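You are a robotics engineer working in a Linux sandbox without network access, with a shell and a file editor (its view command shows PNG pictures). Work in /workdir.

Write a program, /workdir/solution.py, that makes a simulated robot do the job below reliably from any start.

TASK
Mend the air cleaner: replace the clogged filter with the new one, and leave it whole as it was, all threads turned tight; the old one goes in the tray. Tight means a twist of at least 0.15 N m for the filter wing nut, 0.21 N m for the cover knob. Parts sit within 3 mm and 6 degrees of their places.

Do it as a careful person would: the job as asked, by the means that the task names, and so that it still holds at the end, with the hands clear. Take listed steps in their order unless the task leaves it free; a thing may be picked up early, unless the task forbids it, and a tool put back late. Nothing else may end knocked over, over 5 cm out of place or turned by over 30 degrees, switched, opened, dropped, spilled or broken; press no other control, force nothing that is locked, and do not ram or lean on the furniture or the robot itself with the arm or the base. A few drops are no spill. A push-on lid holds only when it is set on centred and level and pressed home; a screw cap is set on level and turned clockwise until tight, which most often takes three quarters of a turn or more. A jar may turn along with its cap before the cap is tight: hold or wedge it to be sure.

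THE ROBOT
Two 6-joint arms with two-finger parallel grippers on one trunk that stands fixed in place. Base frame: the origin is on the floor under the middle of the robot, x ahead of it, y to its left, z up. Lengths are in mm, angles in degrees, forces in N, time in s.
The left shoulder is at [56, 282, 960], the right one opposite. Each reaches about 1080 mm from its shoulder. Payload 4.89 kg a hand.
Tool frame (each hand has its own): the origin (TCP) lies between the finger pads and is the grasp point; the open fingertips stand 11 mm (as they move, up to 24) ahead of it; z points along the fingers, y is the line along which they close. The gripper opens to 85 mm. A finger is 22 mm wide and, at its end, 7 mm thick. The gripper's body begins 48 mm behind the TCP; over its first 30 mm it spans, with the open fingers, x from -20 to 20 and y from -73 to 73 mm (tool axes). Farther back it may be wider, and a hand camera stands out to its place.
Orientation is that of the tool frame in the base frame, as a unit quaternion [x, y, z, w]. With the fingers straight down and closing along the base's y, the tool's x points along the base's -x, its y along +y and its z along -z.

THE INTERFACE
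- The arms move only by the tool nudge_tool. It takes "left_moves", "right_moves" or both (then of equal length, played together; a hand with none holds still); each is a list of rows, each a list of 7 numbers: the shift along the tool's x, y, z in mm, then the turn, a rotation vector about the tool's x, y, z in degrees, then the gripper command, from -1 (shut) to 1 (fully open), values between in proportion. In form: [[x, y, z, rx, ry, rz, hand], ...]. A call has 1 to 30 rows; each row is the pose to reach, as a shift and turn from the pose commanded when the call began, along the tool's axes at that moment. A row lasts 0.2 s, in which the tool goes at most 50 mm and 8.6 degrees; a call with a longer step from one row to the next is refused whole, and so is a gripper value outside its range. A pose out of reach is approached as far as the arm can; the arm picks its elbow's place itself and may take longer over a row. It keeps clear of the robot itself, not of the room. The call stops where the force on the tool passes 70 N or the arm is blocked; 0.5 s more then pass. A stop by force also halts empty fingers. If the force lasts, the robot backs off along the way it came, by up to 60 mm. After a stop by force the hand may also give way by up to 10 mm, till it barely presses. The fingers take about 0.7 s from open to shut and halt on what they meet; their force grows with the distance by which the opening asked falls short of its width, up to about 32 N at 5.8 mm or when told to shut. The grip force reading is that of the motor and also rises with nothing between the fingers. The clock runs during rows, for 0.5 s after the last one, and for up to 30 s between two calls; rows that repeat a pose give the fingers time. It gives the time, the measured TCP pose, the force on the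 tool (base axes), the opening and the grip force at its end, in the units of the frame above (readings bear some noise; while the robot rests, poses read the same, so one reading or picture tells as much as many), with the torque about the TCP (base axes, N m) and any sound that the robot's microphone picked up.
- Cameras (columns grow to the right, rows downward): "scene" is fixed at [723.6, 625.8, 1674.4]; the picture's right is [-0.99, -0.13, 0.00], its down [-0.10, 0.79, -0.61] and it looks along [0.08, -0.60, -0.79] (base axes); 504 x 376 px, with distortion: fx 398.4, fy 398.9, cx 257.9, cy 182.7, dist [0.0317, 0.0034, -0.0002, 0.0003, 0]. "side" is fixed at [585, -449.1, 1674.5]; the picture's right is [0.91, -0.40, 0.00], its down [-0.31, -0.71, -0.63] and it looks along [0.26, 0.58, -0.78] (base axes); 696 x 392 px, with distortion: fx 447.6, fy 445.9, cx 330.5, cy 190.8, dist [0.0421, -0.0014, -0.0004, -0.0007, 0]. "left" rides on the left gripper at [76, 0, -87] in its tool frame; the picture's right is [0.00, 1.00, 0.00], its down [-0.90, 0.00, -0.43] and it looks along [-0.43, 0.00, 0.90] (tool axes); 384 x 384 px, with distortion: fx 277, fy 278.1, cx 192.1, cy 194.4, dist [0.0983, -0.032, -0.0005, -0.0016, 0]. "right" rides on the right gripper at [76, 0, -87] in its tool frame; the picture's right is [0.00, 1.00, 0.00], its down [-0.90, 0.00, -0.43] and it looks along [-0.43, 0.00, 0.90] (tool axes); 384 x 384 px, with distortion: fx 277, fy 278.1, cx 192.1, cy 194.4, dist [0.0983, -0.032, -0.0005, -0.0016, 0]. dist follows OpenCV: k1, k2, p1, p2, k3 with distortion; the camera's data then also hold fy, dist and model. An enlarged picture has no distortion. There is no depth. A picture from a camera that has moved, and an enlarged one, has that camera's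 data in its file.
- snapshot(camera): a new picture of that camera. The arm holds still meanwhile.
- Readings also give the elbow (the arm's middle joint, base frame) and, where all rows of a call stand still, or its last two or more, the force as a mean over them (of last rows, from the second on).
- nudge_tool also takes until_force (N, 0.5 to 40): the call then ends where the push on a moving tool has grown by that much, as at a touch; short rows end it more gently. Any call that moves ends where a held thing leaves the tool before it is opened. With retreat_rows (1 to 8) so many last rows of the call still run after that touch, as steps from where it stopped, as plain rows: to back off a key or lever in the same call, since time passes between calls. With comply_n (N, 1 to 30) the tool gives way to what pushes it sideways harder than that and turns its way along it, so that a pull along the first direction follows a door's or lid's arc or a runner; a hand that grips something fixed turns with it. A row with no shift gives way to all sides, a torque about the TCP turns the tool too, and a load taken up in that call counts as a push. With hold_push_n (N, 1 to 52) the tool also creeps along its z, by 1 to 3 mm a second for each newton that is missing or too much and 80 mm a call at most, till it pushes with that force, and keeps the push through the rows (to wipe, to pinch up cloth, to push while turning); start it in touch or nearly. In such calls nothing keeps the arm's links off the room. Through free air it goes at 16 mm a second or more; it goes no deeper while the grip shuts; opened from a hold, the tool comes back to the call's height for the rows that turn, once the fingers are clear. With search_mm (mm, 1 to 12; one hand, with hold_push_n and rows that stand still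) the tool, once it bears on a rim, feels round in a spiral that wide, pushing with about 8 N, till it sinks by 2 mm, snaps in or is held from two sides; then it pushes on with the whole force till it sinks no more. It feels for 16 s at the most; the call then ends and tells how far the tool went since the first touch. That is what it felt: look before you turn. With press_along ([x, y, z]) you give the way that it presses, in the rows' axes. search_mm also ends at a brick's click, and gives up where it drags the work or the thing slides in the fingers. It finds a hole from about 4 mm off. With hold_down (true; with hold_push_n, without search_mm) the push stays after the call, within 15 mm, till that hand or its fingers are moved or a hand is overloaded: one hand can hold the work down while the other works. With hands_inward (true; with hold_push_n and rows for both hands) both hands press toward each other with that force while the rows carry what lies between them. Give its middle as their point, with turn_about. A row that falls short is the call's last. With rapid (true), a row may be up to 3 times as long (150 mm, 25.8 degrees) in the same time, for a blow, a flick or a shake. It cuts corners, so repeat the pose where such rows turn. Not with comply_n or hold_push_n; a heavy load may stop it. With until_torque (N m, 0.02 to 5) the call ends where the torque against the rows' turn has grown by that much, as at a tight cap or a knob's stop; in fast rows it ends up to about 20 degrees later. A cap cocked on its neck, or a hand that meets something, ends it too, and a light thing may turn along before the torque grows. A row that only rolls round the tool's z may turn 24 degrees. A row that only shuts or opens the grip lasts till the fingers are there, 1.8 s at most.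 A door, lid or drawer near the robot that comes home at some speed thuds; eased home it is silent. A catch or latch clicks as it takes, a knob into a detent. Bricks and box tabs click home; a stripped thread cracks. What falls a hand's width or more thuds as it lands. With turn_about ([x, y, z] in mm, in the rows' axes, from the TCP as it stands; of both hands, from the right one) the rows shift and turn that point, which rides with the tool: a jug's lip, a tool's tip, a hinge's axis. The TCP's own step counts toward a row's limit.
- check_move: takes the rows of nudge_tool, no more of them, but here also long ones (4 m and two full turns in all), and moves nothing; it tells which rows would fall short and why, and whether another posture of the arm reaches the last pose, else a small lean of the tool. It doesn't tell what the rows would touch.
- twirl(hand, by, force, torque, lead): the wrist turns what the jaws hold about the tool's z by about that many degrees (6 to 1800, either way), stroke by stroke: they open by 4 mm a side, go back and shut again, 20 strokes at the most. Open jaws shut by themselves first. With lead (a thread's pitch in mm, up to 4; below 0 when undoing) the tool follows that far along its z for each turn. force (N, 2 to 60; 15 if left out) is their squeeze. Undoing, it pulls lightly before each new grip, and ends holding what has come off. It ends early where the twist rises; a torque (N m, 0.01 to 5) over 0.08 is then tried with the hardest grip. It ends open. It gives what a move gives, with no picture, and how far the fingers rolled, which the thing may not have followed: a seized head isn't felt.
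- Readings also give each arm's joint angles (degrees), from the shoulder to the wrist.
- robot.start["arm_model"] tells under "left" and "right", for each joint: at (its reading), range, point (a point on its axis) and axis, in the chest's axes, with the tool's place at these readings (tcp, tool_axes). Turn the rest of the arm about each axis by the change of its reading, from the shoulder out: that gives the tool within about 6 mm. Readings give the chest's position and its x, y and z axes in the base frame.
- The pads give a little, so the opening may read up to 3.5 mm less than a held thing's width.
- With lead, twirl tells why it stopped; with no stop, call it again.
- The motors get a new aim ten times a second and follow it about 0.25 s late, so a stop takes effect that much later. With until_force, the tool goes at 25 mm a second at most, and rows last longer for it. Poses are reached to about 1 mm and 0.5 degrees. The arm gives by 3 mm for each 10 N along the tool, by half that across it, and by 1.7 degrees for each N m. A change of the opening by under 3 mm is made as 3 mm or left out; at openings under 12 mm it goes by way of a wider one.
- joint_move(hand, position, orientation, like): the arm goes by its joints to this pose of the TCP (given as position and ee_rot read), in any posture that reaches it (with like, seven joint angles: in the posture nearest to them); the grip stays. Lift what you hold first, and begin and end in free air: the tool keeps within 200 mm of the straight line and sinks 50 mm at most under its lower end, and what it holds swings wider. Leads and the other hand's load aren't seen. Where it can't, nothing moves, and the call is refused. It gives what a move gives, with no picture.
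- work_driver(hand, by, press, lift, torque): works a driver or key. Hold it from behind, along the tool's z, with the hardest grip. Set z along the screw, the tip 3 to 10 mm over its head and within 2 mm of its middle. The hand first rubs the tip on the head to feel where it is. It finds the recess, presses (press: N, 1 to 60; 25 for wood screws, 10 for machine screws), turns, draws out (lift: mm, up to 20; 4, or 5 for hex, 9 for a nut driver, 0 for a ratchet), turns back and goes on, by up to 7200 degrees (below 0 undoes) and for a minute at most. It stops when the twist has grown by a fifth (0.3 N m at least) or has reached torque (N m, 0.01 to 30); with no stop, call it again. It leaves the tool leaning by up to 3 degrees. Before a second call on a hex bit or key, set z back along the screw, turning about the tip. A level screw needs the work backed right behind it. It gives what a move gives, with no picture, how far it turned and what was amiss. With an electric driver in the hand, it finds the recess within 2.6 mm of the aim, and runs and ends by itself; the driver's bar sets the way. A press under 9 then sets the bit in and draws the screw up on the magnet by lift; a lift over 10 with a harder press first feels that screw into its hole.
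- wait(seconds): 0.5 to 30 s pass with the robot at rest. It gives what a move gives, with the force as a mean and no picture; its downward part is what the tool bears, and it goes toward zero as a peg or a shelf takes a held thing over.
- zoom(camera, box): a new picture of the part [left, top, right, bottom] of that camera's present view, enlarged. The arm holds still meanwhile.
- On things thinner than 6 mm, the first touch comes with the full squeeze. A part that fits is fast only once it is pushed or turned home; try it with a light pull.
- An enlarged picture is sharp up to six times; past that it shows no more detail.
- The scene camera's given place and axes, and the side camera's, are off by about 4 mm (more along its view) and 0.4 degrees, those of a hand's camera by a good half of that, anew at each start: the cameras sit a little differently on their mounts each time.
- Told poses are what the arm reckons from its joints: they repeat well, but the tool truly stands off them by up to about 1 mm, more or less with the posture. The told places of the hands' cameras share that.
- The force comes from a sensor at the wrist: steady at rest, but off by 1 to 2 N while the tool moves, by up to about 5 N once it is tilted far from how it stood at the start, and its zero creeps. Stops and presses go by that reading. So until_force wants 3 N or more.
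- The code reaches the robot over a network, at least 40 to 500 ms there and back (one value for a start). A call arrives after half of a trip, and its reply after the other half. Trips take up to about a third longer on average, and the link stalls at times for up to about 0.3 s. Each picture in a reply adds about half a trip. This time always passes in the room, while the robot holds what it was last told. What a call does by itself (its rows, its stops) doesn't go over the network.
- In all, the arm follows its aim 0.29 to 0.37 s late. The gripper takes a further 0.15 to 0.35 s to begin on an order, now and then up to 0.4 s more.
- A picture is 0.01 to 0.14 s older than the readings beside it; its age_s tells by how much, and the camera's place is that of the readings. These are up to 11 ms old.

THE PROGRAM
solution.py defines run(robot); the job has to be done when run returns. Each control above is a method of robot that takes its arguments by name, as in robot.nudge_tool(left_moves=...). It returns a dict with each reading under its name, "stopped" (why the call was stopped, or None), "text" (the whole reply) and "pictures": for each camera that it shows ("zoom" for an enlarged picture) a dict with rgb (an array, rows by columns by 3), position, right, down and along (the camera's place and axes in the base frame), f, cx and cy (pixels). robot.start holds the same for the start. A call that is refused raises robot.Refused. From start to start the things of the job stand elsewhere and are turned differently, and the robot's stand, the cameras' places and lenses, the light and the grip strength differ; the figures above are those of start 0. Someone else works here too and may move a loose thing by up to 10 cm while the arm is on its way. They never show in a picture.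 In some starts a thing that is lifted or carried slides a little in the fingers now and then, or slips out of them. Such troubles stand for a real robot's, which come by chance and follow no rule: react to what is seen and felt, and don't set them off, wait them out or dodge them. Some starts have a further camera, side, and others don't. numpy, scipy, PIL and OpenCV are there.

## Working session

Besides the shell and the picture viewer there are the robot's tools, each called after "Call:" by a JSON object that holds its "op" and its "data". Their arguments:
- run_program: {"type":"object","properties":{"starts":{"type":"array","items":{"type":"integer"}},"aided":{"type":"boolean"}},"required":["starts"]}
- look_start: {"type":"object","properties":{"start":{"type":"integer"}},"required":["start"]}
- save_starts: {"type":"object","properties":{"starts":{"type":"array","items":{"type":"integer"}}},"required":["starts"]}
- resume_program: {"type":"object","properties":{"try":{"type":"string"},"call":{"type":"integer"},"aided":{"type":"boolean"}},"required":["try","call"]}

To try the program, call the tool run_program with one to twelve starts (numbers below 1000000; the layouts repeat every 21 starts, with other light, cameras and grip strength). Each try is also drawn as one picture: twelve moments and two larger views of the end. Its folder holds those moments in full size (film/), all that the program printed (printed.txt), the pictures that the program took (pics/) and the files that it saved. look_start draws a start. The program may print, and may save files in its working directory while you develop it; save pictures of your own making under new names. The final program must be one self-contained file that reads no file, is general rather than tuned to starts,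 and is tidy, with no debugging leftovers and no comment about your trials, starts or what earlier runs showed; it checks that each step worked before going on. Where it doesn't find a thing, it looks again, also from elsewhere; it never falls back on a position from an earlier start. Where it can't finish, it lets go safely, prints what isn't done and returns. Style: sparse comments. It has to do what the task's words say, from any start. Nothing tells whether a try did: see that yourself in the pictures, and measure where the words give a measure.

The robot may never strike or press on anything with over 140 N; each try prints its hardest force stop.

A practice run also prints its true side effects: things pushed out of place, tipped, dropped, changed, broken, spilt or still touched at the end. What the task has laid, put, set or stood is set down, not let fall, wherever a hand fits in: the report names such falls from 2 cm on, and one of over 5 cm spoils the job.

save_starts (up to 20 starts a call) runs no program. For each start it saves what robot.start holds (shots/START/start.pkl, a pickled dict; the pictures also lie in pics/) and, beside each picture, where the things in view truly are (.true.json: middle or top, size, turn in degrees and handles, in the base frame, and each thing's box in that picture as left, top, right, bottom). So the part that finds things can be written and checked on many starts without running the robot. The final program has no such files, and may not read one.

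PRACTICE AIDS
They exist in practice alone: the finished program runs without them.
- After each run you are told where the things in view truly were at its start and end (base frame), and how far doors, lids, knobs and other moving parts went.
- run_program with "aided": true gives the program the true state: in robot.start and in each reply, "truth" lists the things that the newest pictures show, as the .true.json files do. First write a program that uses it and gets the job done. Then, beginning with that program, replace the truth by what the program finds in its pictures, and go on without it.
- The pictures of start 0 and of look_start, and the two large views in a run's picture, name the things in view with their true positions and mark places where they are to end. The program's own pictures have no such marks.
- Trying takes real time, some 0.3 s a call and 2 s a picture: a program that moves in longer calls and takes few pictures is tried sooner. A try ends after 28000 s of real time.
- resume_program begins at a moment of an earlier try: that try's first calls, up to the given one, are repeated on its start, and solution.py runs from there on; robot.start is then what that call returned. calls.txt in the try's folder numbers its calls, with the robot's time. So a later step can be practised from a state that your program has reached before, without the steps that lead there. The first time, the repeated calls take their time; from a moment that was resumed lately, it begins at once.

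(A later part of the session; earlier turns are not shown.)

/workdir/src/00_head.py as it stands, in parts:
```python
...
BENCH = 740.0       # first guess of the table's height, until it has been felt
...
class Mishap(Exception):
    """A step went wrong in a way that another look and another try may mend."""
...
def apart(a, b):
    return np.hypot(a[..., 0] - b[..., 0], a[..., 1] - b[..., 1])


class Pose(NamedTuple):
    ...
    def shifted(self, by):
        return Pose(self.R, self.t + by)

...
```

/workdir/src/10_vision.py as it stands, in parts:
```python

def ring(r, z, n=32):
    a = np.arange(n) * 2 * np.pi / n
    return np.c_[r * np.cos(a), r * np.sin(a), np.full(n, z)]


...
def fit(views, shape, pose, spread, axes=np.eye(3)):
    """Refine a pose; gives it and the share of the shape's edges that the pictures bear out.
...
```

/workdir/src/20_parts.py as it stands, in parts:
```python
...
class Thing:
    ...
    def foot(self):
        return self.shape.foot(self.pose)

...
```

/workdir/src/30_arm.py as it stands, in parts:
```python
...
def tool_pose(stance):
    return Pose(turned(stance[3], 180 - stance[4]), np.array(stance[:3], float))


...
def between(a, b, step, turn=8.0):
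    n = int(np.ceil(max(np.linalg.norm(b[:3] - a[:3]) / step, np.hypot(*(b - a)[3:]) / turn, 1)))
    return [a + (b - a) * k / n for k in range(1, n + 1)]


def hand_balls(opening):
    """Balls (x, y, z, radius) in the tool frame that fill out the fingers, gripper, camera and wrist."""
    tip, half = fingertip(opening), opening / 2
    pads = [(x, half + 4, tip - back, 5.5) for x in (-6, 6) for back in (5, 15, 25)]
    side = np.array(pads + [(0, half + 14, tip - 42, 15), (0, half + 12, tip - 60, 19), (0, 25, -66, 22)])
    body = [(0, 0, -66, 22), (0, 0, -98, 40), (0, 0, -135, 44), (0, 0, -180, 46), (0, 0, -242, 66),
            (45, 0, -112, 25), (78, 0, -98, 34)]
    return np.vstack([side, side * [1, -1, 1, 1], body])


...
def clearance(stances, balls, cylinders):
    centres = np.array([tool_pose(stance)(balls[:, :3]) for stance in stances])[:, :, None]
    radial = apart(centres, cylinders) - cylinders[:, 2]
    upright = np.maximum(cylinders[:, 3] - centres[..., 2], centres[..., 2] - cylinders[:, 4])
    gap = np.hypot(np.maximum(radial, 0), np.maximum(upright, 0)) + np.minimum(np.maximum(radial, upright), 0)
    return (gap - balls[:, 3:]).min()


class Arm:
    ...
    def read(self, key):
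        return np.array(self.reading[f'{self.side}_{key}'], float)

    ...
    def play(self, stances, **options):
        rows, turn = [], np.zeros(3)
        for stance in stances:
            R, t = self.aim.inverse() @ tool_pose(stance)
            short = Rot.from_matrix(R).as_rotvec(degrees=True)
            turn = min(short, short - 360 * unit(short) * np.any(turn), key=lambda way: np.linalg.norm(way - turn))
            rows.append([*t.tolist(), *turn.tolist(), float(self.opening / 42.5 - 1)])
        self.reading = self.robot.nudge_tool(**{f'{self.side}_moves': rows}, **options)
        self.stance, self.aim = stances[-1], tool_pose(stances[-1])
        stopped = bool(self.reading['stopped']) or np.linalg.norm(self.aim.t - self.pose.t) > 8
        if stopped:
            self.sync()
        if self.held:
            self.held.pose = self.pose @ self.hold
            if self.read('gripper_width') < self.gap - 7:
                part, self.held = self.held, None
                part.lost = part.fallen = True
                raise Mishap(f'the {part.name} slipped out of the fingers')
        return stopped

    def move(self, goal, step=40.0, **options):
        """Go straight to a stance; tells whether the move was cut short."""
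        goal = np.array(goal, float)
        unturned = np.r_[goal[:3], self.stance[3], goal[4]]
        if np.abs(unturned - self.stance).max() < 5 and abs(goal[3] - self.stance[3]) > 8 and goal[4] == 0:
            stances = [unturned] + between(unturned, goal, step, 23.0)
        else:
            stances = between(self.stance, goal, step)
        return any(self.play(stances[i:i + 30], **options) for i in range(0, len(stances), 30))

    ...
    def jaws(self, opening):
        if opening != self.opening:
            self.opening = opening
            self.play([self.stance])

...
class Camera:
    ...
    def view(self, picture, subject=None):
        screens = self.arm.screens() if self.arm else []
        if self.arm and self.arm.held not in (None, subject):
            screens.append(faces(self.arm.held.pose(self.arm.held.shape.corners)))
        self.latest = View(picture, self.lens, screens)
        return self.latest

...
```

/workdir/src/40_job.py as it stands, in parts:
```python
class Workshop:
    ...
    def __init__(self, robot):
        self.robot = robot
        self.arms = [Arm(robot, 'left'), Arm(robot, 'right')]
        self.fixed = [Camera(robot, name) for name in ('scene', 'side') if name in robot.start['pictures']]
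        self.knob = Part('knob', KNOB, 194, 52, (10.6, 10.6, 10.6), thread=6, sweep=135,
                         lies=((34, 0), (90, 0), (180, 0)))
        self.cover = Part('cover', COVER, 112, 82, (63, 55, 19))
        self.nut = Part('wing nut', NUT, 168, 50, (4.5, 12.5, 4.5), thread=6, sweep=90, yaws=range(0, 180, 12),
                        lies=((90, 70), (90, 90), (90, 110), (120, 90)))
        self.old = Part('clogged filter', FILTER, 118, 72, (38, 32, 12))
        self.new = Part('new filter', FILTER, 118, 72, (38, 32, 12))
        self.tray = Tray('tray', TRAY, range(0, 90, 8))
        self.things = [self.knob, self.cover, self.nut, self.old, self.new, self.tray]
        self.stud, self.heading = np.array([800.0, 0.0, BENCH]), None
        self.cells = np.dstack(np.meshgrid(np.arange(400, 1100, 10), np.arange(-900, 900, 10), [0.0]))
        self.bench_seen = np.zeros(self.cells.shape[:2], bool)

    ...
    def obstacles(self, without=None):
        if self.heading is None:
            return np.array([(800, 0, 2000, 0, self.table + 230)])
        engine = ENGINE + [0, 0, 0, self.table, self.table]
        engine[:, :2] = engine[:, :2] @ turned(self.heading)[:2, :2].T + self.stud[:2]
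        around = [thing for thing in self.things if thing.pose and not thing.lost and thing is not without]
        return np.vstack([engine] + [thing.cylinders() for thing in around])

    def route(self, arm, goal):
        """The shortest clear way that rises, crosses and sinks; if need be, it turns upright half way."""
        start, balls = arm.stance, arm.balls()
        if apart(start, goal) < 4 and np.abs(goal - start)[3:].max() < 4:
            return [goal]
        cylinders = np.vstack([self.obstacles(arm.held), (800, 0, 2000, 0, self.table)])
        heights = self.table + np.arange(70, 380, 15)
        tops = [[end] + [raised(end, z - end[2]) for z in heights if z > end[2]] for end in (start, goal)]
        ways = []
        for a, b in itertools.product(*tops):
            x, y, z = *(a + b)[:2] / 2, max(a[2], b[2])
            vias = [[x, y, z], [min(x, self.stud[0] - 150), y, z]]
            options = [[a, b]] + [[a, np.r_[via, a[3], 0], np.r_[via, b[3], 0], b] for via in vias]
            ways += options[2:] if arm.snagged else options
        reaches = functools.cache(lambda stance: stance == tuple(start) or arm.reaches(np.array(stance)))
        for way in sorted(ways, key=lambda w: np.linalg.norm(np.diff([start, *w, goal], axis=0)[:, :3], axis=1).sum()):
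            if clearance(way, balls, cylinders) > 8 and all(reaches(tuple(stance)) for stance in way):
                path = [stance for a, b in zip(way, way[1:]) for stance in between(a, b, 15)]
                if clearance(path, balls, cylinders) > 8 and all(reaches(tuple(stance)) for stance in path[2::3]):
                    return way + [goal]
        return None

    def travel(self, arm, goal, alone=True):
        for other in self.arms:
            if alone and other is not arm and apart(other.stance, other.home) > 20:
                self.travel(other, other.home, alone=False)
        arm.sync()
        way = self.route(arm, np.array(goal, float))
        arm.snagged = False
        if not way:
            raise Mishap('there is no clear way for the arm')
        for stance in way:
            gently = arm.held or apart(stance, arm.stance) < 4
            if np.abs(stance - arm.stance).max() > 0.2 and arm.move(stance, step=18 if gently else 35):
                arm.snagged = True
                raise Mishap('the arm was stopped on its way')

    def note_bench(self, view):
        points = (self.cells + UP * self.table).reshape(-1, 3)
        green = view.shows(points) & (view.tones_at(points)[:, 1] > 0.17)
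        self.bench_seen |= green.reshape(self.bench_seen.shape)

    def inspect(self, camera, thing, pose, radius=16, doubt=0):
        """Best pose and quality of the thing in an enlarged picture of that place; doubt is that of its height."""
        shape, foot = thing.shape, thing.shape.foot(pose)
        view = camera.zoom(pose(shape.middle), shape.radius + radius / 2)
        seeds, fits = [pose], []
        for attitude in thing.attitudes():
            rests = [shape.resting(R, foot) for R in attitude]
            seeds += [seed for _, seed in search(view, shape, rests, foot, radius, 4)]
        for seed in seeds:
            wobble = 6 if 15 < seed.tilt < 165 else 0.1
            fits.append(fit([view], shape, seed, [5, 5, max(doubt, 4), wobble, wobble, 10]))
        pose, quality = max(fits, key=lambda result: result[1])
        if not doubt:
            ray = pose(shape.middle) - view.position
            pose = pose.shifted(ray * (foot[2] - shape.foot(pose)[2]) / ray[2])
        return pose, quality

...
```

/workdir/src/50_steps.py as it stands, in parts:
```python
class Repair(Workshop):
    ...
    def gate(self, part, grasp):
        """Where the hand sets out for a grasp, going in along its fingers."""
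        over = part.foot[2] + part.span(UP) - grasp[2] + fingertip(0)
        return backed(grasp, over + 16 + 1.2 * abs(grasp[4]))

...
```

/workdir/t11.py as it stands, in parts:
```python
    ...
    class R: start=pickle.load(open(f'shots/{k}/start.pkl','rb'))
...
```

```bash
cd /workdir && cat src/50_steps.py
```

```text
class Repair(Workshop):
    def __init__(self, robot):
        super().__init__(robot)
        self.arm, self.bumps, self.asides = None, [], itertools.cycle((0, 20, -20))

    def survey(self):
        """Find the cleaner, the new filter and the tray, and choose the arm that works on the stud."""
        for arm in self.arms:
            self.travel(arm, [640, 170 * arm.sign, self.table + 410, 0, 0], alone=False)
        cleaner = Thing('air cleaner', CLEANER)
        self.find(cleaner, heights=self.cover.seat + np.array([0, -40, 40]), doubt=15)
        self.stud = cleaner.pose.t - UP * self.cover.seat
        cowl, redness = ring(92, 165) + [155, 0, 0], np.zeros(120)
        for camera in [arm.camera for arm in self.arms] + self.fixed[:1]:
            view = camera.snapshot()
            self.note_bench(view)
            points = np.vstack([Pose(turned(3 * k), self.stud)(cowl) for k in range(120)])
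            redness += (view.shows(points) * np.clip(-view.tones_at(points)[:, 1], 0, 0.6)).reshape(120, -1).sum(1)
        self.heading = 3 * redness.argmax()
        self.seat_parts()
        self.find(self.new)
        self.find(self.tray)
        self.arm = min(self.arms, key=lambda arm: apart(arm.home, self.stud))
        return True

    def seat_parts(self):
        for part in (self.knob, self.cover, self.nut, self.old):
            part.pose, part.lost, part.on_stud = Pose(np.eye(3), self.stud + UP * part.seat), False, True

    def over_stud(self, height, yaw=0):
        return np.r_[self.stud + UP * height, yaw, 0]

    def measure_stud(self):
        """Look at the knob from all round and feel its top; that also calibrates the hand's camera."""
        arm, knob, views, places = self.arm, self.knob, [], []
        top = knob.seat + knob.height
        arm.jaws(85)
        aside = next(self.asides)
        for back, height, yaw in ((70, 110, 0), (0, 50, 120), (0, 50, 0), (0, 50, -120)):
            self.travel(arm, self.over_stud(top + height, yaw + aside) - [back, 0, 0, 0, 0])
            pose, quality = self.inspect(arm.camera, knob, knob.pose, *((30, 10) if back else (16, 0)))
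            if quality < SURE:
                raise Mishap("the knob doesn't show clearly")
            views.append(arm.camera.latest)
            places.append(pose.t)
            if back:
                self.stud = pose.t - UP * knob.seat
                self.seat_parts()
        self.stud[:2] = np.mean(places[1:], axis=0)[:2]
        above = self.over_stud(top + 45, arm.stance[3])
        arm.jaws(0)
        arm.move(above)
        felt = arm.move(raised(above, -45), step=3, until_force=4)
        self.stud[2] = arm.stance[2] - fingertip(0) + 0.4 - top
        arm.move(above)
        if not felt:
            raise Mishap("the knob can't be felt")
        self.seat_parts()
        errors = []
        for view, place in zip(views[1:], places[1:]):
            seen = view.at_height(view.project(place + UP * knob.height), self.table + top)
            errors.append(view.axes @ (self.stud + UP * top - seen))
        views[0].calibrate(views[0].lens + np.r_[np.mean(errors, axis=0), 0, 0, 0, 0])
        pose, quality = fit(views, KNOB, knob.pose, [5, 5, 0.1, 0.01, 0.01, 0.01, 1.5, 1.5, 4, 0.2, 0.2, 0.2, 0.8])
        if quality < 0.55:
            raise Mishap("the looks at the knob don't agree")
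        self.stud[:2], arm.camera.lens = pose.t[:2], views[0].lens
        self.seat_parts()
        for thing in (self.new, self.tray):
            ray = thing.middle - thing.seen_from
            thing.pose = thing.pose.shifted(ray * (self.table - thing.pose.t[2]) / ray[2])
        return True

    def spot_on_stud(self, part):
        """Look whether the part is on the stud, and how high."""
        arm = self.arm
        self.travel(arm, self.over_stud(STUD_TOP + 50))
        arm.jaws(max(arm.opening, part.opening))
        seat = Pose(part.pose.R if part.on_stud else np.eye(3), self.stud + UP * part.seat)
        pose, quality = self.inspect(arm.camera, Thing(part.name, part.shape, part.yaws), seat, 12, 4)
        ray = pose(UP * part.height) - arm.camera.latest.position
        pose = pose.shifted(ray * (ray[:2] @ (self.stud - pose.t)[:2]) / (ray[:2] @ ray[:2]))
        part.on_stud = (quality > 0.35 and pose.tilt < 10 and apart(pose.t, self.stud) < 2.5
                        and -5 < pose.t[2] - seat.t[2] < 15)
        if part.on_stud:
            part.pose = pose
        part.lost = not part.on_stud
        return part.on_stud

    def relocate(self, thing):
        for arm in self.arms:
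            if not arm.held and arm.opening == 0:
                arm.jaws(14)
                arm.move(backed(arm.stance, 40), step=15)
                arm.jaws(70)
        self.robot.wait(seconds=1.5)
        was_over_stud = apart(thing.middle, self.stud) < 40 and thing.middle[2] > self.table + 110
        if not (was_over_stud and self.spot_on_stud(thing)):
            self.find(thing)

    def gate(self, part, grasp):
        """Where the hand sets out for a grasp, going in along its fingers."""
        over = part.foot[2] + part.span(UP) - grasp[2] + fingertip(0)
        return backed(grasp, over + 16 + 1.2 * abs(grasp[4]))

    def plan_grasp(self, part, arms):
        """The best arm, grasp and opening; ways on which the hand has met something are shunned."""
        cylinders, least, best = self.obstacles(part), np.inf, None
        for cost, grasp, opening in sorted(part.grasps(), key=lambda option: option[0]):
            if cost >= least:
                break
            gate, balls = self.gate(part, grasp), hand_balls(opening)
            way = [grasp] + between(grasp, gate, 15) + [raised(gate, z) for z in (30, 60, 100, 150)]
            gap = clearance(way, balls, cylinders)
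            if gap < -3 or headroom(grasp, balls[balls[:, 3] > 20], self.table) < 3:
                continue
            cost += np.interp(gap, [-3, 3, 12], [27, 9, 0])
            for bump in self.bumps:
                nearness = (np.array(between(gate, grasp, 4)) - bump) / [5, 5, 5, 20, 20]
                cost += 20 * np.exp(-0.5 * (nearness ** 2).sum(1).min())
            for arm, total in zip(arms, (cost, cost + 8)):
                if total < least and arm.reaches(grasp) and arm.reaches(raised(gate, 60)):
                    least, best = total, (arm, grasp, opening)
        if not best:
            part.lost = True
            raise Mishap(f"the {part.name} can't be reached")
        return best

    def pick(self, part, favourite):
        """Take a loose part from where it rests; gives the arm that holds it."""
        arms = self.ranked(favourite)
        arm, grasp, opening = self.plan_grasp(part, arms)
        for _ in range(3):
            self.travel(arm, self.gate(part, grasp))
            arm.jaws(opening)
            self.confirm(arm.camera, part)
            arm, grasp, opening = self.plan_grasp(part, arms)
            gate = self.gate(part, grasp)
            if np.abs(gate - arm.stance).max() < 20:
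                break
        else:
            self.travel(arm, gate)
        arm.jaws(opening)
        arm.sync()
        arm.move(gate)
        try:
            if arm.move(grasp, until_force=5):
                self.bumps.append(arm.stance)
                if part.height < 30 or np.linalg.norm(arm.stance[:3] - grasp[:3]) > 10:
                    part.lost = True
                    raise Mishap(f'the hand met something beside the {part.name}')
                arm.move(backed(arm.stance, 2))
            seen, width = part.pose, part.span(arm.pose.R[:, 1])
            self.confirm(arm.camera, part, 8)
            part.pose = seen
            arm.shut(part, width)
            arm.take(part)
            arm.move(gate, step=12)
        except Mishap:
            arm.jaws(opening)
            arm.move(gate, step=12)
            raise
        return arm

    def set_down(self, arm, spot):
        """Put the held part on that spot, as upright as the hold allows, and look at it."""
        part = arm.held
        tilt, lean = righting(arm.hold)
        lean = 0 if arm.holds_plainly() else lean
        balls, cylinders, options = hand_balls(arm.gap + 22), self.obstacles(part), []
        for yaw in (0, 45, -45, 90, -90, 135, -135):
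            pose = tool_pose([0, 0, 0, yaw, lean]) @ arm.hold
            down = np.r_[spot - part.shape.foot(pose), yaw, lean]
            way = [down, raised(down, 100), backed(down, 70)]
            if all(arm.reaches(stance) for stance in way):
                away = pose.R[0, 2] if tilt else 0
                options.append((3 * away - min(8, clearance(way, balls, cylinders)), down))
        if not options:
            self.bench_seen[apart(self.cells, spot) < 30] = False
            raise Mishap(f'the place for the {part.name} is out of reach')
        down = min(options, key=lambda option: option[0])[1]
        self.travel(arm, raised(down, 22))
        touched = arm.move(raised(down, -12), step=3, until_force=4)
        if not touched or arm.stance[2] > down[2] + 15:
            self.bench_seen[apart(self.cells, spot) < 30] = False
            arm.move(raised(arm.stance, 40), step=15)
            raise Mishap(f"the {part.name} can't be stood there")
        R = (tool_pose(down) @ arm.hold).R if tilt else turned(part.pose.yaw)
        part.pose = part.shape.resting(R, np.r_[part.middle[:2], spot[2]])
        arm.release(min(max(part.opening, arm.gap + 20), 84))
        arm.move(self.gate(part, arm.stance), step=15)
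        self.confirm(arm.camera, part)

    def fetch(self, part, arm):
        """Bring the part upright into this hand, or else a step nearer to that; tells whether it is there."""
        holder = self.holder(part) or self.pick(part, arm)
        if holder is arm and arm.holds_plainly():
            return True
        self.set_down(holder, self.free_spot({holder, arm}, part.middle, part))
        return False

    def take_hold(self, part, z, yaw):
        """Shut the jaws round a part on the stud, with the tool at that height and yaw."""
        arm, goal = self.arm, np.r_[self.stud[:2], z, yaw, 0]
        arm.jaws(part.opening)
        arm.sync()
        if arm.move(goal, **({'until_force': 6} if arm.stance[2] > z + 8 else {})):
            part.lost = True
            raise Mishap(f'the hand met something beside the {part.name}')
        if np.abs(arm.pose.t - goal[:3]).max() > 1.2:
            arm.settle(goal)
        arm.shut(part, part.width)

    def first_yaw(self, part, way):
        """Where a first stroke begins that turns the given way: for the nut, in line with its wings."""
        return way * ((way * part.pose.yaw + 130) % 180 - 130) if part.shape is NUT else -way * part.sweep

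    def unscrew(self, part, z, yaw):
        arm = self.arm
        for _ in range(int(2 * part.thread * 180 / part.sweep)):
            z += (part.sweep - yaw) / 360
            arm.move(np.r_[self.stud[:2], z, part.sweep, 0])
            turned_at = arm.pose.t[2]
            arm.move(raised(arm.stance, 3), step=1.5)
            if arm.pose.t[2] > turned_at + 1.7:
                return
            yaw = -part.sweep
            self.take_hold(part, z, yaw)
        raise Unfinished(f"the {part.name} doesn't come undone")

    def lift_off(self, part):
        arm = self.arm
        if part.shape is NUT and not self.spot_on_stud(part):
            raise Mishap("the wing nut doesn't show on the stud")
        z, yaw = part.pose.t[2] + part.grip, self.first_yaw(part, 1)
        self.travel(arm, self.over_stud(STUD_TOP + 45, yaw))
        self.take_hold(part, z, yaw)
        if part.thread:
            self.unscrew(part, z, yaw)
        part.pose = Pose(turned(arm.pose.yaw), arm.pose.t - UP * part.grip)
        arm.take(part)
        if arm.move(self.over_stud(STUD_TOP + 18 + part.grip, arm.stance[3]), until_force=15):
            arm.release(part.opening)
            part.lost = True
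            raise Mishap(f'the {part.name} sticks on the stud')

    def check_hold(self, arm):
        """Look how the held part sits in the fingers; tells whether it is fit to go on the stud."""
        part, tool = arm.held, arm.pose
        view = arm.camera.zoom(part.middle, part.shape.radius + 6, part)
        seeds = [part.pose.shifted(slide * tool.R[:, 2]) for slide in (0, -3, 3, -6, 6, 9, 12)]
        fits = [fit([view], part.shape, seed, [0.3, 0.2, 3, 0.2, 1.5, 10], tool.R) for seed in seeds]
        pose, quality = max(fits, key=lambda result: result[1])
        if quality > SURE:
            part.pose, arm.hold = pose, tool.inverse() @ pose
        return quality > SURE and pose.tilt < 4

    def mount(self, part):
        """Lower the held part over the stud as far as it slides, and let go; tells whether it went."""
        arm = self.arm

        def placing(height):
            stance = self.over_stud(height)
            hole = arm.hold(UP * (0 if part.thread else part.height))
            return np.r_[self.stud[:2] - (tool_pose(stance).R @ hole)[:2], stance[2] + arm.hold.t[2], 0, 0]

        self.travel(arm, placing(STUD_TOP + 20))
        if not self.check_hold(arm):
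            return False
        rest = part.seat + part.thread
        arm.settle(placing(STUD_TOP + 8))
        for push in (4, 9):
            if part.pose.t[2] > self.table + rest + 2:
                arm.move(placing(rest - 4), step=4, until_force=push)
        if part.pose.t[2] > self.table + rest + 2:
            arm.play([arm.stance] * 2, hold_push_n=8, search_mm=4)
            arm.sync()
            self.check_hold(arm)
        if part.pose.t[2] > self.table + rest + 3:
            arm.move(np.r_[arm.stance[:2], placing(STUD_TOP + 20)[2:]], step=10)
            return False
        arm.release(part.opening)
        part.on_stud, part.fallen = True, False
        return True

    def tighten(self, part):
        """Screw the part down till it bears the torque wanted."""
        arm = self.arm
        z, yaw = part.pose.t[2] + part.grip, self.first_yaw(part, -1)
        zero = arm.read('moment')[2]
        for _ in range(int(2 * part.thread * 180 / part.sweep)):
            self.take_hold(part, z, yaw)
            z = max(z - (yaw + part.sweep) / 360, self.table + part.seat + part.grip)
            end, slack, strained = np.r_[self.stud[:2], z - 0.5, -part.sweep, 0], 3, 0
            while arm.stance[3] > end[3] + 1:
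                if slack >= 3:
                    slack = 0 if arm.move(end, until_torque=0.15) else slack
                    continue
                arm.move(np.r_[end[:3], max(arm.stance[3] - 6, end[3]), 0])
                twist = arm.read('moment')[2] - zero
                slack, strained = slack + 1 if twist < 0.1 else 0, strained + (twist > 0.7 * TIGHT)
                if twist > TIGHT or strained > 7:
                    arm.jaws(part.opening)
                    return
            yaw = part.sweep
        arm.jaws(part.opening)
        raise Mishap(f"the {part.name} doesn't get tight")

    def put_aside(self, part):
        """Stand the part at a free place, from the stud or from wherever it has fallen."""
        if part.on_stud:
            self.lift_off(part)
        arm = self.holder(part) or self.pick(part, self.arm)
        near = self.stud + [-50, 220 * self.arm.sign, 0] if arm is self.arm else part.middle
        self.set_down(arm, self.free_spot({arm, self.arm}, near, part))
        return part.pose.tilt < 15

    def place_in_tray(self, favourite):
        """The arm that reaches into the tray, and the spot nearest to its middle."""
        for shorts, arm in itertools.product(((0, 10), (20, 28)), self.ranked(favourite)):
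            for short in shorts:
                spot = self.tray.pose.t + [-short, 0, 4]
                if all(arm.reaches(np.r_[spot + [5, 0, self.old.grip + z], 0, 0]) for z in (0, 110)):
                    return arm, spot
        raise Unfinished("the tray can't be reached")

    def visit_tray(self, arm, spot):
        self.travel(arm, np.r_[spot + UP * (self.old.grip + 110), 0, 0])
        self.confirm(arm.camera, self.tray, 30)

    def scrap(self, part, tray):
        if part.on_stud:
            self.lift_off(part)
        arm, spot = self.place_in_tray(self.holder(part) or self.arm)
        if not self.fetch(part, arm):
            return False
        self.visit_tray(arm, spot)
        chosen, spot = self.place_in_tray(arm)
        if chosen is not arm:
            return False
        self.set_down(arm, spot)
        self.confirm(arm.camera, tray, 30)
        return tray.holds(part) and part.pose.tilt < 15

    def check_tray(self, part, tray):
        if not self.holder(part):
            arm, spot = self.place_in_tray(self.arm)
            self.visit_tray(arm, spot)
            self.confirm(arm.camera, part)
            if tray.holds(part):
                return True
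        return self.scrap(part, tray)

    def install(self, part):
        if not part.on_stud:
            if not self.fetch(part, self.arm):
                return False
            if not self.mount(part):
                self.put_aside(part)
                return False
        if part.thread:
            self.tighten(part)
        if not self.spot_on_stud(part):
            raise Mishap(f"the {part.name} doesn't show on the stud")
        if part.pose.t[2] > self.table + part.seat + 3.5:
            print(f"The {part.name} doesn't sit home.")
            self.put_aside(part)
            return False
        return True

    def persist(self, step, *things):
        """Repeat a step till it says that it is done; a thing that went astray is looked for first."""
        for _ in range(14):
            try:
                for thing in things:
                    if thing.lost:
                        self.relocate(thing)
                if step(*things):
                    return
            except Mishap as mishap:
                print(f'Trying again: {mishap}.')
        raise Unfinished('it went wrong too often')

    def steps(self):
        steps = [('find the things', self.survey), ('measure the stud', self.measure_stud)]
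        steps += [(f'take off the {part.name}', self.put_aside, part) for part in (self.knob, self.cover, self.nut)]
        steps += [('put the clogged filter in the tray', self.scrap, self.old, self.tray)]
        steps += [(f'fit the {part.name}', self.install, part) for part in (self.new, self.nut, self.cover, self.knob)]
        return steps + [('check the tray once more', self.check_tray, self.old, self.tray)]

    def withdraw(self, arm):
        if arm.held:
            self.set_down(arm, self.free_spot([arm], arm.stance, arm.held))
        arm.jaws(max(arm.opening, min(arm.read('gripper_width') + 20, 85)))
        self.travel(arm, arm.home, alone=False)
        return True


def run(robot):
    repair = Repair(robot)
    steps = repair.steps()
    try:
        while steps:
            repair.persist(*steps[0][1:])
            steps.pop(0)
        print('The air cleaner is whole again, with the new filter; the clogged one is in the tray.')
    except (Unfinished, robot.Refused) as trouble:
        print(f'Stopped: {trouble}. Not done: {", ".join(step[0] for step in steps)}.')
    for arm in repair.arms:
        try:
            repair.persist(functools.partial(repair.withdraw, arm))
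        except (Unfinished, robot.Refused) as trouble:
            print(f"The {arm.side} hand couldn't withdraw: {trouble}.")
```

```bash
cd /workdir && cp -r src src_before_AF && cat > ed1.py <<'EOF'
def sub(f,a,b):
    s=open('src/'+f).read(); assert s.count(a)==1,(f,a,s.count(a)); open('src/'+f,'w').write(s.replace(a,b))
# A
sub('40_job.py','''        pose, quality = max(fits, key=lambda result: result[1])
        if not doubt:
            ray = pose(shape.middle) - view.position
            pose = pose.shifted(ray * (foot[2] - shape.foot(pose)[2]) / ray[2])
        return pose, quality
''','''        pose, quality = max(fits, key=lambda result: result[1])
        if not doubt:
            return slid(pose, pose(shape.middle) - view.position, foot[2] - shape.foot(pose)[2]), quality
        for rise in range(-doubt, doubt + 1, 12) if doubt > 10 else ():
            seed = slid(pose, pose(shape.middle) - view.position, rise)
            fits.append(fit([view], shape, seed, [5, 5, 8, 0.1, 0.1, 10]))
        return max(fits, key=lambda result: result[1])
''')
sub('40_job.py','[5, 5, max(doubt, 4), wobble, wobble, 10]','[5, 5, np.clip(doubt, 4, 12), wobble, wobble, 10]')
sub('00_head.py','''def ring(r, z, n=32):''','''def slid(pose, ray, rise):
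    return pose.shifted(ray * rise / ray[2])


def ring(r, z, n=32):''')
sub('50_steps.py','doubt=15)','doubt=36)')
sub('50_steps.py','*((30, 10) if back else (16, 0))','*((30, 24) if back else (16, 0))')
sub('50_steps.py','''            ray = thing.middle - thing.seen_from
            thing.pose = thing.pose.shifted(ray * (self.table - thing.pose.t[2]) / ray[2])
''','''            thing.pose = slid(thing.pose, thing.middle - thing.seen_from, self.table - thing.pose.t[2])
''')
# B
sub('50_steps.py','''        pose = pose.shifted(ray * (ray[:2] @ (self.stud - pose.t)[:2]) / (ray[:2] @ ray[:2]))
''','''        pose = pose.shifted(ray * [1, 1, 0.3] * (ray[:2] @ (self.stud - pose.t)[:2]) / (ray[:2] @ ray[:2]))
''')
# C
sub('30_arm.py','''    side = np.array(pads + [(0, half + 14, tip - 42, 15), (0, half + 12, tip - 60, 19), (0, 25, -66, 22)])
''','''    joint, knuckle = np.array([0, half + 12, tip - 60, 19]), np.array([0, 49 + half / 6, -64 - 0.56 * half, 14])
    side = np.array([*pads, (0, half + 14, tip - 42, 15), joint, (joint + knuckle) / 2, knuckle, (0, 25, -66, 22)])
''')
# D
sub('30_arm.py','''        rows, turn = [], np.zeros(3)
        for stance in stances:
''','''        hand = float(self.opening / 42.5 - 1)
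        skew = Rot.from_matrix(self.aim.R.T @ tool_pose(self.stance).R).as_rotvec(degrees=True)
        n = int(np.ceil((np.linalg.norm(skew) - 0.55) / 8))
        rows, turn = [[0, 0, 0, *(skew * (k + 1) / n).tolist(), hand] for k in range(n)], np.zeros(3)
        for stance in stances:
''')
sub('30_arm.py','*turn.tolist(), float(self.opening / 42.5 - 1)])','*turn.tolist(), hand])')
sub('30_arm.py','stances[i:i + 30], **options) for i in range(0, len(stances), 30))','stances[i:i + 27], **options) for i in range(0, len(stances), 27))')
# travel
sub('40_job.py','''    def route(self, arm, goal):
        """The shortest clear way that rises, crosses and sinks; if need be, it turns upright half way."""
        start, balls = arm.stance, arm.balls()
''','''    def route(self, arm, goal, opening=None):
        """The shortest clear way that rises, crosses and sinks; if need be, it turns upright half way."""
        start, balls = arm.stance, np.vstack([arm.balls(), hand_balls(opening)]) if opening else arm.balls()
''')
sub('40_job.py','''    def travel(self, arm, goal, alone=True):
        for other''','''    def travel(self, arm, goal, opening=None, alone=True):
        """Bring the hand to a stance, with the other one out of the way; the jaws are set before it sinks."""
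        for other''')
sub('40_job.py','''        way = self.route(arm, np.array(goal, float))
''','''        way = self.route(arm, np.array(goal, float), opening)
''')
sub('40_job.py','''        for stance in way:
            gently = arm.held or apart(stance, arm.stance) < 4
            if np.abs(stance - arm.stance).max() > 0.2 and arm.move(stance, step=18 if gently else 35):
                arm.snagged = True
                raise Mishap('the arm was stopped on its way')
''','''        for stance in way:
            if opening and stance is way[-1]:
                arm.jaws(opening)
            step = 18 if arm.held or apart(stance, arm.stance) < 4 else 35
            tight = clearance(between(arm.stance, stance, 15), arm.balls(), self.obstacles(arm.held)) < 8
            options = {'until_force': 10} if tight and stance[2] < arm.stance[2] - 5 else {}
            if np.abs(stance - arm.stance).max() > 0.2 and arm.move(stance, step, **options):
                arm.snagged = True
                self.bumps.append(arm.stance)
                raise Mishap('the arm was stopped on its way')
''')
sub('40_job.py','''        self.stud, self.heading = np.array([800.0, 0.0, BENCH]), None
''','''        self.stud, self.heading, self.bumps = np.array([800.0, 0.0, BENCH]), None, []
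''')
sub('50_steps.py','''        self.arm, self.bumps, self.asides = None, [], itertools.cycle((0, 20, -20))''','''        self.arm, self.asides = None, itertools.cycle((0, 20, -20))''')
sub('50_steps.py','''                nearness = (np.array(between(gate, grasp, 4)) - bump) / [5, 5, 5, 20, 20]
''','''                nearness = (np.array(between(way[-1], gate, 4) + between(gate, grasp, 4)) - bump) / [5, 5, 5, 20, 20]
''')
sub('50_steps.py','''            self.travel(arm, self.gate(part, grasp))
            arm.jaws(opening)
            self.confirm''','''            self.travel(arm, self.gate(part, grasp), opening)
            self.confirm''')
sub('50_steps.py','''        else:
            self.travel(arm, gate)
        arm.jaws(opening)''','''        else:
            self.travel(arm, gate, opening)
        arm.jaws(opening)''')
# F
sub('50_steps.py','''                self.bumps.append(arm.stance)
                if part.height < 30 or np.linalg.norm(arm.stance[:3] - grasp[:3]) > 10:
''','''                if np.linalg.norm(arm.stance[:3] - grasp[:3]) > (10 if part.height > 30 else 4):
''')
sub('50_steps.py','''        except Mishap:
            arm.jaws(opening)
            arm.move(gate, step=12)
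            raise
''','''        except Mishap:
            self.bumps.append(arm.stance)
            arm.jaws(opening)
            arm.move(gate, step=12)
            raise
''')
EOF
python3 ed1.py && cat debug_tail.py && ./build.sh dev && cat t11.py t16.py t17.py
```

```text
Traceback (most recent call last):
  File "/workdir/ed1.py", line 18, in <module>
    sub('00_head.py','''def ring(r, z, n=32):''','''def slid(pose, ray, rise):
    ~~~^^^^^^^^^^^^^^^^^^^^^^^^^^^^^^^^^^^^^^^^^^^^^^^^^^^^^^^^^^^^^^^^^^^^^^^
  File "/workdir/ed1.py", line 2, in sub
    s=open('src/'+f).read(); assert s.count(a)==1,(f,a,s.count(a)); open('src/'+f,'w').write(s.replace(a,b))
                                    ^^^^^^^^^^^^^
AssertionError: ('00_head.py', 'def ring(r, z, n=32):', 0)
```

```bash
cd /workdir && rm -r src && cp -r src_before_AF src && sed -i "s/sub('00_head.py','''def ring/sub('10_vision.py','''def ring/" ed1.py && python3 ed1.py && cat debug_tail.py && ./build.sh dev && cat t11.py t16.py t17.py
```

```text
# ---------------------------------------------------------------- development only
import pickle, time, traceback
np.set_printoptions(suppress=True, precision=1, linewidth=170)
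_LOG, _OUT, _NOW = [], [], [0.0, {}]
_TN = {'knob': 'cover knob', 'cover': 'air cleaner cover', 'wing nut': 'filter wing nut', 'air cleaner': 'air cleaner cover'}
def _say(*a): _OUT.append(f'{_NOW[0]:6.1f} ' + ' '.join(str(x) for x in a))
_print = print
def print(*a): _say('PRINT', *a); _print(round(_NOW[0]), *a)
def _truth(thing):
    t = _NOW[1].get(_TN.get(thing.name, thing.name)) or (thing.name == 'tray' and _NOW[1].get('scrap pan'))
    return '' if not t else f"true {t.get('centre') or t.get('top')} yaw {t.get('yaw')} tilt {t.get('tilt')}"
def _wrap(cls, name, after=None):
    f = getattr(cls, name)
    def g(self, *a, **k):
        d = ' '.join(getattr(x, 'name', None) or getattr(x, 'side', None) or str(np.round(x, 1) if isinstance(x, (np.ndarray, float)) else '') for x in a)
        if not after: _say('>', name, d)
        r = f(self, *a, **k)
        if after: after(self, r, *a, **k)
        return r
    setattr(cls, name, g)
def _inspected(self, r, camera, thing, pose, *a, **k):
    _LOG.append(dict(tag='inspect', name=thing.name, pic=camera.latest.picture, lens=camera.lens, screens=camera.latest.screens, seed=tuple(pose), pose=tuple(r[0]), q=r[1], time=_NOW[0], truth=dict(_NOW[1]), args=a))
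    _say(f'  inspect#{len(_LOG)-1}', camera.name, thing.name, r[0](thing.shape.middle), 'yaw', round(r[0].yaw), 'tilt', round(r[0].tilt), 'moved', r[0].t - pose.t, 'q', round(r[1], 2), _truth(thing))
def _held(self, r, arm):
    c = arm.camera
    _LOG.append(dict(tag='hold', name=arm.held.name, pic=c.latest.picture, lens=c.lens, screens=c.latest.screens, pose=tuple(arm.held.pose), q=float(r), time=_NOW[0], truth=dict(_NOW[1])))
    _say(f'  hold#{len(_LOG)-1}', r, arm.hold.t, 'tilt', round(arm.held.pose.tilt, 1), arm.held.middle, _truth(arm.held))
def _snapped(self, r):
    _LOG.append(dict(tag='snap', name=self.name, pic=r.picture, lens=self.lens, screens=r.screens, time=_NOW[0], truth=dict(_NOW[1])))
    _say(f'  snap#{len(_LOG)-1}', self.name)
def _played(self, r, stances, **k):
    _say('    play', self.side[0], len(stances), stances[-1], 'at', self.pose.t, round(self.pose.yaw), 'w', self.read('gripper_width'), 'Fz', self.read('force')[2], 'Mz', self.read('moment')[2], self.read('force')[:2], k or '', (self.reading['stopped'] or '')[:60] if r else '')
    if 'search_mm' in k: _say('      ', self.reading['text'][-300:].replace(chr(10), ' | ')); _print(round(_NOW[0]), 'searched', self.held.name)
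for _n in ('find', 'free_spot'): _wrap(Workshop, _n)
for _n in ('measure_stud', 'spot_on_stud', 'pick', 'set_down', 'lift_off', 'mount', 'tighten', 'withdraw', 'relocate'): _wrap(Repair, _n)
_wrap(Workshop, 'inspect', _inspected); _wrap(Repair, 'check_hold', _held); _wrap(Camera, 'snapshot', _snapped); _wrap(Arm, 'play', _played)
_wrap(Repair, 'measure_stud', lambda s, r: _say('STUD', s.stud, s.heading, np.round(s.arm.camera.lens, 2).tolist()))
_wrap(Repair, 'plan_grasp', lambda s, r, p, a: _say('  PLAN', p.name, 'tilt', round(p.pose.tilt), r[0].side, r[1], round(r[2])))
_wrap(Repair, 'tighten', lambda s, r, p: _say('TIGHT', p.name))
class _Robot:
    def __init__(s, r): s._r, s.start, s.Refused = r, r.start, r.Refused
    def __getattr__(s, n):
        def call(**k):
            out = getattr(s._r, n)(**k)
            _NOW[0] = out.get('time', _NOW[0])
            if out.get('truth'): _NOW[1] = {t['name']: t for t in out['truth']}
            return out
        return call
_run = run
def run(robot):
    try: _run(_Robot(robot))
    except Exception: _print(traceback.format_exc()[-900:])
    finally:
        _print('cpu', round(time.process_time()))
        pickle.dump(_LOG, open('log.pkl', 'wb')); open('trace.txt', 'w').write('\n'.join(_OUT) + '\n')
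1294 solution.py
import glob,pickle,json,time
for f in sorted(glob.glob('/workdir/src/*.py')): exec(open(f).read())
np.set_printoptions(suppress=True, precision=1, linewidth=170)
def world(k):
    class R: start=pickle.load(open(f'shots/{k}/start.pkl','rb'))
    T={}
    for f in glob.glob(f'shots/{k}/pics/*.true.json')+glob.glob(f'shots/pics/*_{k}_*.true.json')+glob.glob(f'shots/{k}/*.true.json'):
        j=json.load(open(f))
        for t in (j if isinstance(j,list) else j.get('things',[])): T[t['name']]=t
    w=Repair(R); return w,T
if __name__=='__main__':
  for k in range(21):
    w,T=world(k)
    c=T.get('cover knob') or T.get('air cleaner cover')
    if not c or 'new filter' not in T or 'scrap pan' not in T: print(k,'missing',list(T)); continue
    w.stud=np.array([*c['centre'][:2],740.]); w.heading=0; w.seat_parts()
    for p in (w.knob,w.cover,w.nut,w.old): p.lost=True
    w.new.pose=Pose(np.eye(3),np.array([*T['new filter']['centre'][:2],740.])); w.new.lost=False
    w.tray.pose=Pose(turned(T['scrap pan']['yaw']),np.array([*T['scrap pan']['top'][:2],740.])); w.tray.lost=False
    w.arm=min(w.arms,key=lambda arm: apart(arm.home,w.stud))
    t=time.time()
    arm,g,o=w.plan_grasp(w.new,sorted(w.arms,key=lambda a:a is not w.arm))
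    gate=w.gate(w.new,g)
    print(k,w.stud[1],(w.new.pose.t-w.stud)[:2],w.arm.side,arm.side,g,round(o),'gap',round(clearance([g]+between(g,gate,10),hand_balls(o),w.obstacles(w.new)),1),round(time.time()-t,1),'s')
import sys
src=open('t11.py').read().split("if __name__")[0]; exec(src)
rng=np.random.default_rng(0); import collections
res=collections.defaultdict(list); fails=[]
for n in range(int(sys.argv[1])):
    k=n%21; w,T=world(k)
    c=T.get('cover knob') or T.get('air cleaner cover')
    if not c or 'new filter' not in T or 'scrap pan' not in T: continue
    w.stud=np.array([*c['centre'][:2],740.]); w.heading=0; w.seat_parts()
    w.new.pose=Pose(np.eye(3),np.array([*T['new filter']['centre'][:2],740.])); w.new.lost=False
    w.tray.pose=Pose(turned(T['scrap pan']['yaw']),np.array([*T['scrap pan']['top'][:2],740.])); w.tray.lost=False
    w.arm=min(w.arms,key=lambda arm: apart(arm.home,w.stud))
    order=[w.knob,w.cover,w.nut,w.old]; j=rng.integers(4); part=order[j]
    for p in order[:j]: p.lost=True
    part.fallen=True; part.on_stud=False
    A=part.attitudes(); a=0 if rng.random()<(0.9 if part is w.nut else 0.5) else rng.integers(1,len(A))
    R=turned(rng.uniform(0,360))@A[a][0]
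    for _ in range(100):
        goal=w.tray.pose.t if part is w.old else w.stud+[-60,220*w.arm.sign,0]
        spot=w.stud+(goal-w.stud)*rng.uniform(0.1,0.8)+np.r_[rng.normal(0,40,2),0]
        pose=part.shape.resting(R,spot); P=pose(part.shape.corners); C=w.obstacles(part)
        P=np.vstack([P,(P+pose(part.shape.middle))/2,pose(part.shape.middle)])
        hit=(apart(P[:,None],C)<C[:,2])&(P[:,None,2]>C[:,3]-1)&(P[:,None,2]<C[:,4])
        if not hit.any(): break
    part.pose=pose; t=time.time()
    try: arm,g,o=w.plan_grasp(part,w.ranked(w.arm)); ok=1
    except Mishap:
        ok=0; w.new.lost=True
        try: w.plan_grasp(part,w.ranked(w.arm)); why='new'
        except Mishap:
            w.tray.lost=True
            try: w.plan_grasp(part,w.ranked(w.arm)); why='tray'
            except Mishap: why='engine'
        fails.append((k,part.name,round(pose.tilt),(spot-w.stud)[:2].round(),why))
    res[part.name,a>0].append(ok)
for k in sorted(res): print(k,len(res[k]),round(np.mean(res[k]),2))
print(collections.Counter(f[-1] for f in fails)); print(*fails[:25],sep='\n')
src=open('t11.py').read().split("if __name__")[0]; exec(src)
def case(k,name,xy,R,lost,z=0):
    w,T=world(k); c=T['cover knob']
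    w.stud=np.array([*c['centre'][:2],740.]); w.heading=0; w.seat_parts()
    w.new.pose=Pose(np.eye(3),np.array([*T['new filter']['centre'][:2],740.])); w.new.lost=False
    w.tray.pose=Pose(turned(T['scrap pan']['yaw']),np.array([*T['scrap pan']['top'][:2],740.])); w.tray.lost=False
    w.arm=min(w.arms,key=lambda arm: apart(arm.home,w.stud))
    for n in lost: getattr(w,n).lost=True
    p=getattr(w,name); p.pose=p.shape.resting(R,np.r_[xy,740+z]); t=time.time()
    try: a,g,o=w.plan_grasp(p,w.ranked(w.arm)); print(k,name,a.side,g,round(o),round(clearance([g]+between(g,w.gate(p,g),5),hand_balls(o),w.obstacles(p)),1),round(time.time()-t,1))
    except Mishap as e: print(k,name,e,round(time.time()-t,1))
case(2,'nut',[753,-257],turned(98),['knob','cover'],4)
case(2,'nut',[753,-257],turned(98),['knob','cover'],0)
case(15,'old',[780,116],turned(101,90),['knob','cover','nut'])
case(15,'old',[780,116],turned(101,90),['knob','cover','nut','new'])
case(15,'old',[780,116],turned(-79,90),['knob','cover','nut'])
case(4,'old',[857,111],turned(111,90),['knob','cover','nut'])
case(7,'cover',[876,559],turned(98,90),['knob'])
```

```bash
cd /workdir && (python3 t11.py > o11.txt 2>&1 & python3 t17.py > o17.txt 2>&1 & timeout 500 python3 t16.py 400 > o16.txt 2>&1 & wait); cat o11.txt o17.txt o16.txt
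```

```text
0 150.0 [-156.  -97.] left left [664.  53. 787.   0.   0.] 72 gap 80.0 0.1 s
1 150.0 [ -2. -77.] left left [816.4  71.4 786.7  45.   15. ] 72 gap 16.4 0.4 s
2 -150.0 [27. 55.] right right [844.8 -91.1 799.8 -60.   30. ] 72 gap 4.6 2.8 s
3 250.0 [ -56. -165.] left left [764.  85. 787.   0.   0.] 72 gap 49.6 0.1 s
4 250.0 [ -61. -136.] left left [759. 114. 787.   0.   0.] 72 gap 47.5 0.1 s
5 200.0 [ -20. -105.] left left [800.  95. 787.  15.   0.] 72 gap 15.0 0.1 s
6 100.0 [ -67. -122.] left left [753. -22. 787.   0.   0.] 72 gap 47.8 0.1 s
7 150.0 [  18. -169.] left left [838. -19. 787.   0.   0.] 72 gap 21.3 0.1 s
8 200.0 [ -83. -106.] left left [737.  94. 787.   0.   0.] 72 gap 13.5 0.1 s
9 100.0 [-30. -79.] left left [790.  21. 787.  30.   0.] 72 gap 13.7 0.1 s
10 150.0 [-153. -226.] left left [667. -76. 787.   0.   0.] 72 gap 123.6 0.2 s
11 50.0 [-18. -48.] left left [798.8  -1.2 785.8  45.   30. ] 72 gap 14.4 0.8 s
12 200.0 [-70.   6.] left left [750. 206. 794.   0.   0.] 72 gap 10.4 0.2 s
13 150.0 [ -77. -118.] left left [743.  32. 787.   0.   0.] 72 gap 46.3 0.1 s
14 150.0 [ -69. -114.] left left [751.  36. 787.   0.   0.] 72 gap 25.6 0.2 s
15 150.0 [-93. -51.] left left [727.  99. 787.   0.   0.] 72 gap 37.9 0.1 s
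16 150.0 [ -28. -199.] left left [792. -49. 787. -15.   0.] 72 gap 14.8 0.1 s
17 150.0 [ -36. -160.] left left [784. -10. 787.   0.   0.] 72 gap 45.7 0.1 s
18 250.0 [  -5. -163.] left left [815.  87. 787.   0.   0.] 72 gap 31.0 0.1 s
19 200.0 [-37. -46.] left left [780.8 153.4 786.7  15.   15. ] 72 gap 12.8 0.4 s
20 100.0 [   1. -150.] left left [821. -50. 787.   0.   0.] 72 gap 17.2 0.1 s
2 nut right [ 753. -257.  770.  -67.    0.] 50 -2.1 0.6
2 nut right [ 753. -257.  766.  -67.    0.] 50 -2.1 0.5
15 old left [774.4 122.1 771.3  11.   30. ] 72 10.1 1.9
15 old right [778.2 116.8 767.4 -94.  -60. ] 79 6.4 1.7
15 old left [777.1 108.2 771.3  11.   30. ] 72 15.9 1.8
4 old right [855.1 111.4 774.4 -84.  -60. ] 79 7.3 1.1
7 cover left [873.3 578.  774.3 -82.   45. ] 82 220.8 0.0
('clogged filter', False) 50 0.98
('clogged filter', np.True_) 42 1.0
('cover', False) 49 1.0
('cover', np.True_) 47 1.0
('knob', False) 58 1.0
('knob', np.True_) 60 0.95
('wing nut', False) 88 0.99
('wing nut', np.True_) 6 1.0
Counter({'engine': 4, 'new': 1})
(5, 'clogged filter', 0, array([ 25., -36.]), 'engine')
(18, 'knob', 180, array([ 20., -11.]), 'engine')
(9, 'wing nut', 0, array([-10., -16.]), 'new')
(0, 'knob', 180, array([ 25., -25.]), 'engine')
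(9, 'knob', 34, array([24.,  5.]), 'engine')
```

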